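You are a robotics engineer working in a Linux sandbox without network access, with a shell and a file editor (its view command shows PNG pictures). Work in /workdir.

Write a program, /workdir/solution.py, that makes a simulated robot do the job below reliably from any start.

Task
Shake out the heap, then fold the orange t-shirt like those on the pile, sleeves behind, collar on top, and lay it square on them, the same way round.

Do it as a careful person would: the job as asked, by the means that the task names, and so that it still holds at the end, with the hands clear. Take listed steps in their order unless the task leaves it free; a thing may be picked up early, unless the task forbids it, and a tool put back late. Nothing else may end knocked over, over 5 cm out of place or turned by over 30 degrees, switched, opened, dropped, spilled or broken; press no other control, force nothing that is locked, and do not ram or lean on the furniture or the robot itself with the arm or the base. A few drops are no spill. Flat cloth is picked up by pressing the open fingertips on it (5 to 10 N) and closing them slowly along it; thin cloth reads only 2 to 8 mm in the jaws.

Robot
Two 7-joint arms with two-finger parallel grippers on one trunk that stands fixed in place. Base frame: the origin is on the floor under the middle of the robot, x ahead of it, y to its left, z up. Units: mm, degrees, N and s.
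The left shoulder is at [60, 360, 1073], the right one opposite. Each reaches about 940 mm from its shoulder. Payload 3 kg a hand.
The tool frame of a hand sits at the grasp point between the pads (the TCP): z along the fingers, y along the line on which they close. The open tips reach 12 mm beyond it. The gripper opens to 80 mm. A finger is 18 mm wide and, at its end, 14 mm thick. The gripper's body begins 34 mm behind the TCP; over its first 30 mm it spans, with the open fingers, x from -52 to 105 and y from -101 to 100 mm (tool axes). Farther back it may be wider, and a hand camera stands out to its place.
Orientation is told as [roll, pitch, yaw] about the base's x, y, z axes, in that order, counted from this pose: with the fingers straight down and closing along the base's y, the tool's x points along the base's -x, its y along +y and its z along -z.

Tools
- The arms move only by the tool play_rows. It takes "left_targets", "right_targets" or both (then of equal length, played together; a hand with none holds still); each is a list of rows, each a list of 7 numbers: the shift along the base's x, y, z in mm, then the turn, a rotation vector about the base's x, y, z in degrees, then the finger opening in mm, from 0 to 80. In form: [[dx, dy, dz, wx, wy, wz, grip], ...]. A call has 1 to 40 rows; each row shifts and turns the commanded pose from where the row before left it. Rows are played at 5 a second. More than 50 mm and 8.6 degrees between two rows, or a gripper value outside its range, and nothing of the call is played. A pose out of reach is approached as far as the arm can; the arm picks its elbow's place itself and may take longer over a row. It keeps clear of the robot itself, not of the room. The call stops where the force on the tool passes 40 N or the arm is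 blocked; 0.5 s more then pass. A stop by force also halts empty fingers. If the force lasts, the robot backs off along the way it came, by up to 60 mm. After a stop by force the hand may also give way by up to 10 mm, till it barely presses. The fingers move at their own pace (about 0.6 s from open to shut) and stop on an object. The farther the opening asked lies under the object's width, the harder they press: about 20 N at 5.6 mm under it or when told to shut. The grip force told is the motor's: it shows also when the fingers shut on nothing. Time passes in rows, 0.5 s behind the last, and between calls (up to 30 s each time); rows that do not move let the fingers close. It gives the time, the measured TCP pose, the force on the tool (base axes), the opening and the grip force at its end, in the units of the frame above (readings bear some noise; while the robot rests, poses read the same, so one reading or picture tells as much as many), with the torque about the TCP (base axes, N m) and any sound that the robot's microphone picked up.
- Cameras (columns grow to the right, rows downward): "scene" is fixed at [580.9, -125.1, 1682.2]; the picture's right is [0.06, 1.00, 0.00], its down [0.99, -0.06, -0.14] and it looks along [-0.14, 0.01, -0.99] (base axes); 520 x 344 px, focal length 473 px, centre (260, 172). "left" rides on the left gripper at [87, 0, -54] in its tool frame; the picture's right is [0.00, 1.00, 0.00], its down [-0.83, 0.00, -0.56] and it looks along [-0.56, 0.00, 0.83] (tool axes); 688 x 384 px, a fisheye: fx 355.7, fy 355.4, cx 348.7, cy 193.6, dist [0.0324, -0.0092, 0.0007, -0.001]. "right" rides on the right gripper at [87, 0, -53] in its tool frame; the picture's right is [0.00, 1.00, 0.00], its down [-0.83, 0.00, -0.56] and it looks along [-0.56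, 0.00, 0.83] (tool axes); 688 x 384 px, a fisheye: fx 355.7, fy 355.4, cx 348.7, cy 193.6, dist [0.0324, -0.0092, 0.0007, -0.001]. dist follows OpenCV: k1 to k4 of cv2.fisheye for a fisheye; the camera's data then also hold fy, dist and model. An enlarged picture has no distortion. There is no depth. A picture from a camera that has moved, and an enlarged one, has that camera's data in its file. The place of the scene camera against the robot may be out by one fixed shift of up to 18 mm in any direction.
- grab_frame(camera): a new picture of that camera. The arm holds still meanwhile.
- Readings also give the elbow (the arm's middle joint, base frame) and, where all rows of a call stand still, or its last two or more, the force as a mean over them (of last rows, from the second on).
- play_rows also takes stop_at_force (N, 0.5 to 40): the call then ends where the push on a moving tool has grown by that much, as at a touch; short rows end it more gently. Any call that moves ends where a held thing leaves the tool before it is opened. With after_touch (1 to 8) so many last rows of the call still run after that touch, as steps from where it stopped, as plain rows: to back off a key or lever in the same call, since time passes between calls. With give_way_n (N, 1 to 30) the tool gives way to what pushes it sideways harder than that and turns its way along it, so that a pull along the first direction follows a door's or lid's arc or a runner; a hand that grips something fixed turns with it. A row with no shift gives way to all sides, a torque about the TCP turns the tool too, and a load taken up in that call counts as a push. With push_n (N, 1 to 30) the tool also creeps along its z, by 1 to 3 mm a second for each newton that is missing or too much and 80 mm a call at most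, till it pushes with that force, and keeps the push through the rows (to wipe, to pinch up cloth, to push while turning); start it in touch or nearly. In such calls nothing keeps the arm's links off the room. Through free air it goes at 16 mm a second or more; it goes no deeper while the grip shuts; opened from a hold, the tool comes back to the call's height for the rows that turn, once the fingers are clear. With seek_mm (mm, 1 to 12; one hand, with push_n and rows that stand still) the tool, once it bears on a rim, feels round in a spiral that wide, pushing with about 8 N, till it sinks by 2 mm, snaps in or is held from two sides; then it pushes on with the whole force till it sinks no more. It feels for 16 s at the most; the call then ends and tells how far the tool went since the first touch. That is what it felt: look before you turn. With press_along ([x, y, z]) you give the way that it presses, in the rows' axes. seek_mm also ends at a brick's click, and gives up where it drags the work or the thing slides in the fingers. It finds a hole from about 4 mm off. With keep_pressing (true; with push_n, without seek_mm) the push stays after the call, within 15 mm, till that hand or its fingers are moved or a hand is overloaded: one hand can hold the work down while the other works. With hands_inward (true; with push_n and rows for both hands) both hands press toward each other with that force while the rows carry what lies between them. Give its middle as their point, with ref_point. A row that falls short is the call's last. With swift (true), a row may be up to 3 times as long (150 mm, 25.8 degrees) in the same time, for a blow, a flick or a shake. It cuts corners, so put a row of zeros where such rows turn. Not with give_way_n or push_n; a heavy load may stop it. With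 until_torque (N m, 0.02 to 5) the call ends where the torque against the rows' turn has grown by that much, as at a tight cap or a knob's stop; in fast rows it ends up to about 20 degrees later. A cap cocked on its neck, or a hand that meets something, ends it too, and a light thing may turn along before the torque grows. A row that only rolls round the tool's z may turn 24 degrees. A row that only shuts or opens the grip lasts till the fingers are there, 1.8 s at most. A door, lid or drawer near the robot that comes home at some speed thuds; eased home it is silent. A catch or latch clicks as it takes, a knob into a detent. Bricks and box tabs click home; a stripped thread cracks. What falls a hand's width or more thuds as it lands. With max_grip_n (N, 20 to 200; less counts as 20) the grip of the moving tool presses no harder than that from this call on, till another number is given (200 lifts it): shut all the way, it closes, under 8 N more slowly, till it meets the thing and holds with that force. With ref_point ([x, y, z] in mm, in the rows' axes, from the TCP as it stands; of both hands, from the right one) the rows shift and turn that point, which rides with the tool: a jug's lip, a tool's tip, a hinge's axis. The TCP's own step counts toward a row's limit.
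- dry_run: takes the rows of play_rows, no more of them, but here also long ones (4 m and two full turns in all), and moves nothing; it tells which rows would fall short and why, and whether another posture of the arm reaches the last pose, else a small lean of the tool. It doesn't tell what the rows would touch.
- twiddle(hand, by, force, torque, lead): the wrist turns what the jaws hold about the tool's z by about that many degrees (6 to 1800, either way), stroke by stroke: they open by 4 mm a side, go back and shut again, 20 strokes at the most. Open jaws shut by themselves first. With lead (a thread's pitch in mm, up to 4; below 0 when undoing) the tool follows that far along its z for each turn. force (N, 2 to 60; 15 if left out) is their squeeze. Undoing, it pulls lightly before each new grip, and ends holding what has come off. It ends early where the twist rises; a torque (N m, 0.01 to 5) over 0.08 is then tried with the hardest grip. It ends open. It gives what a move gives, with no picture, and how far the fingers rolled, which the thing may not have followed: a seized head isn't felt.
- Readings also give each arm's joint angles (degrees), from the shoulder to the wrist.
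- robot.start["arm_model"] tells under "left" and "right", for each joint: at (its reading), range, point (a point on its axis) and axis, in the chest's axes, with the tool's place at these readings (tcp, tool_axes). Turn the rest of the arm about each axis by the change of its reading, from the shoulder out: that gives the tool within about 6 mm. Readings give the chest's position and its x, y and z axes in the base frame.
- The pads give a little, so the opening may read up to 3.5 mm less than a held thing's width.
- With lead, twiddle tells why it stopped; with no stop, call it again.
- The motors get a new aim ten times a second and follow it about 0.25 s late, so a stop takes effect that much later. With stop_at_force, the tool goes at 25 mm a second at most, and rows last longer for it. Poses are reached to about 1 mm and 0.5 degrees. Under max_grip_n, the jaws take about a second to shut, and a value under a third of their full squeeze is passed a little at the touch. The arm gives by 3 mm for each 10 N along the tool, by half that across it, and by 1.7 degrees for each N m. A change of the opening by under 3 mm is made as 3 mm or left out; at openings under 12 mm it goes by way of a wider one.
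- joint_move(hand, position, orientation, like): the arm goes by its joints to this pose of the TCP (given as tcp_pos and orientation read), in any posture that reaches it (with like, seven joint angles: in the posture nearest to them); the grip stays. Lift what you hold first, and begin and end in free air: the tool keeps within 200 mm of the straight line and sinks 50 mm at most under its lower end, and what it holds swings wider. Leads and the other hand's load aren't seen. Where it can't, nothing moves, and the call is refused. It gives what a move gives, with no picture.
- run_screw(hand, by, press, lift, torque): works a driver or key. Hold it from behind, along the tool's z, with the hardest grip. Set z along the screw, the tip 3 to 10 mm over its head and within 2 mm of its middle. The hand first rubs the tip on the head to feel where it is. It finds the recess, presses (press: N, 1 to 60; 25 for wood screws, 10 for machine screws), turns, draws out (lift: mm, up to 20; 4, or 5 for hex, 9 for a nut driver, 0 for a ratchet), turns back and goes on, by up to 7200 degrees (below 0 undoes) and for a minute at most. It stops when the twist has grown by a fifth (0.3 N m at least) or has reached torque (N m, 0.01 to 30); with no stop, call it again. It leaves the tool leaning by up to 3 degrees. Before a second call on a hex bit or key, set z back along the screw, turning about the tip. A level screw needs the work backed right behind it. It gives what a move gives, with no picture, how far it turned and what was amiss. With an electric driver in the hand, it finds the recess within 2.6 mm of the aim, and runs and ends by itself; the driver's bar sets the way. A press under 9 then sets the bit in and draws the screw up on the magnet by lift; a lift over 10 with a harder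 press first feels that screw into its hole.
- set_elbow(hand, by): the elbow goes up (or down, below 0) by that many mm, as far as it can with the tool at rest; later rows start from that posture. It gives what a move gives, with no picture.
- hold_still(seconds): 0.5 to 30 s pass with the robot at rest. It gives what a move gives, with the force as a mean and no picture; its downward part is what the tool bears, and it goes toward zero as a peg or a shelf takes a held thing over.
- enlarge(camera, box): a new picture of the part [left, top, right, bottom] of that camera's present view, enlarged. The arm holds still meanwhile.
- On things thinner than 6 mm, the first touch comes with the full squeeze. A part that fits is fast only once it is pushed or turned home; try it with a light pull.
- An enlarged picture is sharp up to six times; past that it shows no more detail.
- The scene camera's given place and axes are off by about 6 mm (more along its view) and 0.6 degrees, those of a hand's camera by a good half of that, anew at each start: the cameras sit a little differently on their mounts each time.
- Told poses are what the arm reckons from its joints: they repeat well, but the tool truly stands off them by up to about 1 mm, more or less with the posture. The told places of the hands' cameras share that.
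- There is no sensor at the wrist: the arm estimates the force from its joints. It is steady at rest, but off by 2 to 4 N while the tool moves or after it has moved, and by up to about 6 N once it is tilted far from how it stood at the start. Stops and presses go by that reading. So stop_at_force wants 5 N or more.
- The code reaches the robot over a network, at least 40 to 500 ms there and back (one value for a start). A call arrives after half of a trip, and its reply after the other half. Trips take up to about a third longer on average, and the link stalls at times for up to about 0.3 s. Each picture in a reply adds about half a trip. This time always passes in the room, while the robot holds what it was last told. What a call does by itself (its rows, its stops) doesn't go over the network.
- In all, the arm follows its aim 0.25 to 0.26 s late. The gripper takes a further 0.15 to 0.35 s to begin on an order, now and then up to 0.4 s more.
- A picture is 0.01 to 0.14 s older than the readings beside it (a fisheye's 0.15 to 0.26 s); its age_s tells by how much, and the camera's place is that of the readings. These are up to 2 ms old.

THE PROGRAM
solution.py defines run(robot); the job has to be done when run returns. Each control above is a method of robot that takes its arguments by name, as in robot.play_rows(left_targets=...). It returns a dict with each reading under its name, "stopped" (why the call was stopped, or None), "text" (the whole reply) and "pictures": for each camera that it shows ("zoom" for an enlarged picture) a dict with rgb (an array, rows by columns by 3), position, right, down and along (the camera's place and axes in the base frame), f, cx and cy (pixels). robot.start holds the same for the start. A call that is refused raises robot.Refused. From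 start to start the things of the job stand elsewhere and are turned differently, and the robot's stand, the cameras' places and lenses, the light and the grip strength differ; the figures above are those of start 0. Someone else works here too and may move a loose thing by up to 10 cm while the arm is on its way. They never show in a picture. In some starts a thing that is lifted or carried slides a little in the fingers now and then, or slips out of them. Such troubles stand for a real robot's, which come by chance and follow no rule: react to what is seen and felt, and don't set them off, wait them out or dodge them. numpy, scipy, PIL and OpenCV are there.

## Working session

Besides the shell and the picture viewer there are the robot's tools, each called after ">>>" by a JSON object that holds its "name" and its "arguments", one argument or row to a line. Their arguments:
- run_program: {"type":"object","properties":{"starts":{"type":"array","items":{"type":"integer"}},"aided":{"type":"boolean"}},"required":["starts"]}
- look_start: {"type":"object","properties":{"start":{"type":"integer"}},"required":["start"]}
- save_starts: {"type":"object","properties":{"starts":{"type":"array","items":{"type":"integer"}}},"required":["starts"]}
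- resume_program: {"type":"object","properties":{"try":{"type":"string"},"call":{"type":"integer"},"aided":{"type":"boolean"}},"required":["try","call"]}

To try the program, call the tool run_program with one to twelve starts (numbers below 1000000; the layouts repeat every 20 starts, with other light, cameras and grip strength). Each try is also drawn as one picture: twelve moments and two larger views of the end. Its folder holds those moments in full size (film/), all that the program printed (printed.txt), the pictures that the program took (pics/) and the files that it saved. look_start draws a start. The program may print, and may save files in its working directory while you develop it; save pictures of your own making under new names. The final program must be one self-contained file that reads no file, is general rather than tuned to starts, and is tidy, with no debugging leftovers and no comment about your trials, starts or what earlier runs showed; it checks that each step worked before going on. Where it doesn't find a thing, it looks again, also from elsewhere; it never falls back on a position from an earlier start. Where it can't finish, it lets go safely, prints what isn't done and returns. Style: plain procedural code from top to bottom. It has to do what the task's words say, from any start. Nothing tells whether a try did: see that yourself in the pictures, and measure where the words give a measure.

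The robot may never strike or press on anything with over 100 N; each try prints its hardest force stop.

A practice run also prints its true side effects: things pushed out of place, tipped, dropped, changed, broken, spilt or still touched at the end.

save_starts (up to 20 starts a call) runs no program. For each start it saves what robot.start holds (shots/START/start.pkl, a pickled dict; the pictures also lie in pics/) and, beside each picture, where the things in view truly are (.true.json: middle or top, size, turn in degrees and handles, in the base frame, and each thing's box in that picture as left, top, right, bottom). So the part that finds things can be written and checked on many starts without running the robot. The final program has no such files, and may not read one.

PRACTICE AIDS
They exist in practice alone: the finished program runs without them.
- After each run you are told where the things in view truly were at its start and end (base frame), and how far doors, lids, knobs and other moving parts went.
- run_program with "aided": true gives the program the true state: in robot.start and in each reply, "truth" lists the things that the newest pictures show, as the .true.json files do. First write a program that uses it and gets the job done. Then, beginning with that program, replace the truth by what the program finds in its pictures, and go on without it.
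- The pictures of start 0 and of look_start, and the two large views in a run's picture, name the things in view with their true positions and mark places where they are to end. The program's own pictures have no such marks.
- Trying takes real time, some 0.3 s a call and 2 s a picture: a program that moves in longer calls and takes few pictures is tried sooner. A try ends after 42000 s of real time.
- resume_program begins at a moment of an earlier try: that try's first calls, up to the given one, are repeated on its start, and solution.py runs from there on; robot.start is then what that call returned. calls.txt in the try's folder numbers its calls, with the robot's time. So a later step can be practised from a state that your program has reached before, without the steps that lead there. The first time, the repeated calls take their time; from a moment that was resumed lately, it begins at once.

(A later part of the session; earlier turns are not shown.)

>>> {"name": "run_program", "arguments": {
  "starts": [0,2,3,9,1,17,13,4,10,6,18,8],
  "aided": true
}}

```text
start 0: the program ran to its end; ended at 503 s after 219 calls; force stops 0; side effects: none; picture: runs/015_start0/film.png
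truly, at the start (base frame, mm): small t-shirt middle [612.0, -149.0, 772.0], its own corners (two of the hem, then the upper outer ends) [[691.0, -145.0, 741.0], [619.0, -154.0, 741.0], [563.0, -51.0, 741.0], [667.0, -226.0, 741.0]], the middle of its top edge [528.0, -127.0, 745.0], 20% lying open; folded t-shirt middle [594.0, 464.0, 771.0], turned -66.0 degrees; folded t-shirt middle [606.0, 460.0, 750.0], turned -69.0 degrees
truly, at the end (base frame, mm): small t-shirt middle [573.0, 466.0, 794.0], its own corners (two of the hem, then the upper outer ends) [[576.0, 568.0, 784.0], [653.0, 419.0, 790.0], [617.0, 483.0, 786.0], [552.0, 549.0, 741.0]], the middle of its top edge [693.0, 507.0, 769.0], 34% lying open; folded t-shirt middle [577.0, 461.0, 771.0], turned -64.0 degrees; folded t-shirt middle [592.0, 454.0, 750.0], turned -63.0 degrees
ended back out of time

start 2: the program ran to its end; ended at 320 s after 134 calls; force stops 0; side effects: none; picture: runs/015_start2/film.png
truly, at the start (base frame, mm): small t-shirt middle [612.0, -149.0, 772.0], its own corners (two of the hem, then the upper outer ends) [[691.0, -145.0, 741.0], [619.0, -154.0, 741.0], [563.0, -51.0, 741.0], [667.0, -226.0, 741.0]], the middle of its top edge [528.0, -127.0, 745.0], 20% lying open
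truly, at the end (base frame, mm): small t-shirt middle [485.0, -58.0, 752.0], its own corners (two of the hem, then the upper outer ends) [[645.0, -58.0, 742.0], [446.0, -276.0, 746.0], [440.0, -246.0, 759.0], [439.0, 192.0, 741.0]], the middle of its top edge [551.0, -36.0, 746.0], 38% lying open; folded t-shirt middle [640.0, 449.0, 771.0], turned -91.0 degrees; folded t-shirt middle [652.0, 441.0, 750.0], turned -91.0 degrees; purple towel middle [908.0, 523.0, 758.0], its own corners [[886.0, 590.0, 743.0], [816.0, 443.0, 743.0], [1026.0, 425.0, 743.0], [906.0, 577.0, 788.0]], 32% lying open
ended spread out of time

start 3: the program ran to its end; ended at 224 s after 112 calls; force stops 0; side effects: none; picture: runs/015_start3/film.png
truly, at the start (base frame, mm): small t-shirt middle [612.0, -149.0, 772.0], its own corners (two of the hem, then the upper outer ends) [[691.0, -145.0, 741.0], [619.0, -154.0, 741.0], [563.0, -51.0, 741.0], [667.0, -226.0, 741.0]], the middle of its top edge [528.0, -127.0, 745.0], 20% lying open
truly, at the end (base frame, mm): small t-shirt middle [599.0, 384.0, 793.0], its own corners (two of the hem, then the upper outer ends) [[644.0, 480.0, 787.0], [684.0, 399.0, 791.0], [627.0, 422.0, 796.0], [667.0, 407.0, 794.0]], the middle of its top edge [692.0, 451.0, 783.0], 31% lying open; folded t-shirt middle [618.0, 388.0, 771.0], turned -56.0 degrees; folded t-shirt middle [631.0, 384.0, 750.0], turned -55.0 degrees; purple towel middle [908.0, 523.0, 758.0], its own corners [[886.0, 590.0, 743.0], [816.0, 443.0, 743.0], [1026.0, 425.0, 743.0], [906.0, 577.0, 788.0]], 32% lying open
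ended off the left hand holds no cloth

start 9: the program ran to its end; ended at 313 s after 147 calls; force stops 0; side effects: none; picture: runs/015_start9/film.png
truly, at the start (base frame, mm): small t-shirt middle [615.0, -153.0, 775.0], its own corners (two of the hem, then the upper outer ends) [[608.0, -197.0, 741.0], [588.0, -147.0, 742.0], [605.0, -38.0, 741.0], [673.0, -193.0, 741.0]], the middle of its top edge [616.0, -124.0, 797.0], 18% lying open; folded t-shirt middle [593.0, 415.0, 771.0], turned -99.0 degrees; folded t-shirt middle [602.0, 400.0, 750.0], turned -101.0 degrees
truly, at the end (base frame, mm): small t-shirt middle [574.0, 423.0, 793.0], its own corners (two of the hem, then the upper outer ends) [[651.0, 496.0, 791.0], [661.0, 308.0, 751.0], [642.0, 419.0, 788.0], [636.0, 444.0, 792.0]], the middle of its top edge [689.0, 433.0, 783.0], 33% lying open; folded t-shirt middle [589.0, 422.0, 771.0], turned -93.0 degrees; folded t-shirt middle [600.0, 411.0, 750.0], turned -93.0 degrees
ended back out of time

start 1: the program ran to its end; ended at 333 s after 151 calls; force stops 0; side effects: none; picture: runs/015_start1/film.png
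truly, at the start (base frame, mm): small t-shirt middle [615.0, -153.0, 775.0], its own corners (two of the hem, then the upper outer ends) [[608.0, -197.0, 741.0], [588.0, -147.0, 742.0], [606.0, -37.0, 741.0], [673.0, -193.0, 741.0]], the middle of its top edge [616.0, -124.0, 797.0], 18% lying open; folded t-shirt middle [597.0, 464.0, 771.0], turned -119.0 degrees; folded t-shirt middle [601.0, 456.0, 750.0], turned -121.0 degrees
truly, at the end (base frame, mm): small t-shirt middle [525.0, 15.0, 748.0], its own corners (two of the hem, then the upper outer ends) [[708.0, -110.0, 749.0], [443.0, -241.0, 743.0], [619.0, 22.0, 741.0], [611.0, 166.0, 758.0]], the middle of its top edge [423.0, 183.0, 748.0], 61% lying open; folded t-shirt middle [596.0, 462.0, 771.0], turned -117.0 degrees; folded t-shirt middle [602.0, 457.0, 750.0], turned -117.0 degrees; purple towel middle [908.0, 523.0, 758.0], its own corners [[886.0, 590.0, 743.0], [816.0, 443.0, 743.0], [1026.0, 425.0, 743.0], [906.0, 577.0, 788.0]], 32% lying open
ended spread out of time

start 17: the program ran to its end; ended at 261 s after 136 calls; force stops 0; side effects: none; picture: runs/015_start17/film.png
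truly, at the start (base frame, mm): small t-shirt middle [615.0, -127.0, 775.0], its own corners (two of the hem, then the upper outer ends) [[622.0, -83.0, 741.0], [642.0, -133.0, 742.0], [624.0, -243.0, 741.0], [557.0, -87.0, 741.0]], the middle of its top edge [614.0, -157.0, 796.0], 18% lying open; folded t-shirt middle [604.0, 434.0, 771.0], turned -64.0 degrees
truly, at the end (base frame, mm): small t-shirt middle [567.0, 435.0, 798.0], its own corners (two of the hem, then the upper outer ends) [[598.0, 482.0, 783.0], [639.0, 431.0, 785.0], [608.0, 492.0, 809.0], [611.0, 460.0, 783.0]], the middle of its top edge [669.0, 510.0, 783.0], 30% lying open; folded t-shirt middle [587.0, 430.0, 771.0], turned -62.0 degrees; folded t-shirt middle [602.0, 424.0, 750.0], turned -62.0 degrees
ended back out of time

start 13: the program ran to its end; ended at 364 s after 166 calls; force stops 0; side effects: none; picture: runs/015_start13/film.png
truly, at the start (base frame, mm): small t-shirt middle [618.0, -131.0, 772.0], its own corners (two of the hem, then the upper outer ends) [[539.0, -135.0, 741.0], [611.0, -126.0, 741.0], [667.0, -229.0, 741.0], [563.0, -54.0, 741.0]], the middle of its top edge [702.0, -153.0, 745.0], 21% lying open; folded t-shirt middle [647.0, 392.0, 771.0], turned -81.0 degrees; folded t-shirt middle [660.0, 392.0, 750.0], turned -83.0 degrees
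truly, at the end (base frame, mm): small t-shirt middle [641.0, 392.0, 798.0], its own corners (two of the hem, then the upper outer ends) [[686.0, 481.0, 784.0], [746.0, 365.0, 785.0], [678.0, 416.0, 787.0], [698.0, 401.0, 786.0]], the middle of its top edge [752.0, 407.0, 783.0], 30% lying open; folded t-shirt middle [645.0, 390.0, 771.0], turned -79.0 degrees; folded t-shirt middle [657.0, 388.0, 750.0], turned -79.0 degrees
ended back out of time

start 4: the program ran to its end; ended at 323 s after 150 calls; force stops 0; side effects: none; picture: runs/015_start4/film.png
truly, at the start (base frame, mm): small t-shirt middle [615.0, -127.0, 775.0], its own corners (two of the hem, then the upper outer ends) [[622.0, -83.0, 741.0], [642.0, -133.0, 742.0], [624.0, -243.0, 741.0], [557.0, -87.0, 741.0]], the middle of its top edge [614.0, -157.0, 796.0], 18% lying open
truly, at the end (base frame, mm): small t-shirt middle [624.0, 490.0, 794.0], its own corners (two of the hem, then the upper outer ends) [[706.0, 509.0, 790.0], [674.0, 403.0, 786.0], [691.0, 459.0, 787.0], [689.0, 454.0, 793.0]], the middle of its top edge [727.0, 439.0, 778.0], 31% lying open; folded t-shirt middle [616.0, 488.0, 771.0], turned -108.0 degrees; folded t-shirt middle [624.0, 474.0, 750.0], turned -107.0 degrees
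ended back out of time

start 10: the program ran to its end; ended at 462 s after 182 calls; force stops 1, the hardest at 41 N; side effects: none; picture: runs/015_start10/film.png
truly, at the start (base frame, mm): small t-shirt middle [615.0, -127.0, 775.0], its own corners (two of the hem, then the upper outer ends) [[622.0, -83.0, 741.0], [642.0, -133.0, 742.0], [624.0, -243.0, 741.0], [557.0, -87.0, 741.0]], the middle of its top edge [614.0, -156.0, 796.0], 18% lying open; folded t-shirt middle [621.0, 396.0, 771.0], turned -69.0 degrees; folded t-shirt middle [634.0, 394.0, 750.0], turned -72.0 degrees
truly, at the end (base frame, mm): small t-shirt middle [604.0, 394.0, 795.0], its own corners (two of the hem, then the upper outer ends) [[616.0, 507.0, 757.0], [703.0, 401.0, 788.0], [670.0, 412.0, 795.0], [661.0, 411.0, 799.0]], the middle of its top edge [713.0, 424.0, 783.0], 31% lying open; folded t-shirt middle [613.0, 395.0, 771.0], turned -67.0 degrees; folded t-shirt middle [627.0, 388.0, 750.0], turned -67.0 degrees
ended back out of time

start 6: the program ran to its end; ended at 285 s after 142 calls; force stops 0; side effects: none; picture: runs/015_start6/film.png
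truly, at the start (base frame, mm): small t-shirt middle [615.0, -127.0, 775.0], its own corners (two of the hem, then the upper outer ends) [[622.0, -83.0, 741.0], [642.0, -133.0, 742.0], [624.0, -243.0, 741.0], [557.0, -87.0, 741.0]], the middle of its top edge [614.0, -157.0, 796.0], 18% lying open; folded t-shirt middle [630.0, 390.0, 771.0], turned -65.0 degrees; folded t-shirt middle [642.0, 386.0, 750.0], turned -67.0 degrees
truly, at the end (base frame, mm): small t-shirt middle [611.0, 375.0, 794.0], its own corners (two of the hem, then the upper outer ends) [[640.0, 477.0, 786.0], [715.0, 344.0, 788.0], [685.0, 407.0, 783.0], [657.0, 394.0, 792.0]], the middle of its top edge [709.0, 449.0, 783.0], 33% lying open; folded t-shirt middle [619.0, 387.0, 771.0], turned -63.0 degrees; folded t-shirt middle [633.0, 381.0, 750.0], turned -63.0 degrees
ended back out of time

start 18: the program ran to its end; ended at 420 s after 175 calls; force stops 0; side effects: none; picture: runs/015_start18/film.png
truly, at the start (base frame, mm): small t-shirt middle [615.0, -127.0, 775.0], its own corners (two of the hem, then the upper outer ends) [[622.0, -83.0, 741.0], [642.0, -133.0, 742.0], [624.0, -243.0, 741.0], [557.0, -87.0, 741.0]], the middle of its top edge [614.0, -156.0, 796.0], 18% lying open; folded t-shirt middle [624.0, 391.0, 771.0], turned -79.0 degrees; folded t-shirt middle [637.0, 392.0, 750.0], turned -81.0 degrees
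truly, at the end (base frame, mm): small t-shirt middle [536.0, -63.0, 748.0], its own corners (two of the hem, then the upper outer ends) [[627.0, 150.0, 747.0], [467.0, 118.0, 768.0], [530.0, -161.0, 749.0], [756.0, -158.0, 746.0]], the middle of its top edge [519.0, -253.0, 742.0], 67% lying open; folded t-shirt middle [615.0, 391.0, 771.0], turned -76.0 degrees; folded t-shirt middle [629.0, 390.0, 750.0], turned -76.0 degrees; purple towel middle [908.0, 523.0, 758.0], its own corners [[886.0, 590.0, 743.0], [816.0, 443.0, 743.0], [1026.0, 425.0, 743.0], [906.0, 577.0, 788.0]], 32% lying open
ended spread out of time

start 8: the program ran to its end; ended at 262 s after 123 calls; force stops 0; side effects: none; picture: runs/015_start8/film.png
truly, at the start (base frame, mm): small t-shirt middle [615.0, -127.0, 775.0], its own corners (two of the hem, then the upper outer ends) [[622.0, -83.0, 741.0], [642.0, -133.0, 742.0], [624.0, -243.0, 741.0], [557.0, -87.0, 741.0]], the middle of its top edge [614.0, -156.0, 796.0], 18% lying open; folded t-shirt middle [625.0, 437.0, 771.0], turned -63.0 degrees; folded t-shirt middle [637.0, 431.0, 750.0], turned -65.0 degrees
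truly, at the end (base frame, mm): small t-shirt middle [581.0, 430.0, 795.0], its own corners (two of the hem, then the upper outer ends) [[625.0, 529.0, 797.0], [649.0, 450.0, 795.0], [605.0, 463.0, 790.0], [635.0, 449.0, 810.0]], the middle of its top edge [681.0, 495.0, 783.0], 31% lying open; folded t-shirt middle [609.0, 436.0, 771.0], turned -61.0 degrees; folded t-shirt middle [623.0, 429.0, 750.0], turned -61.0 degrees
ended back out of time
```

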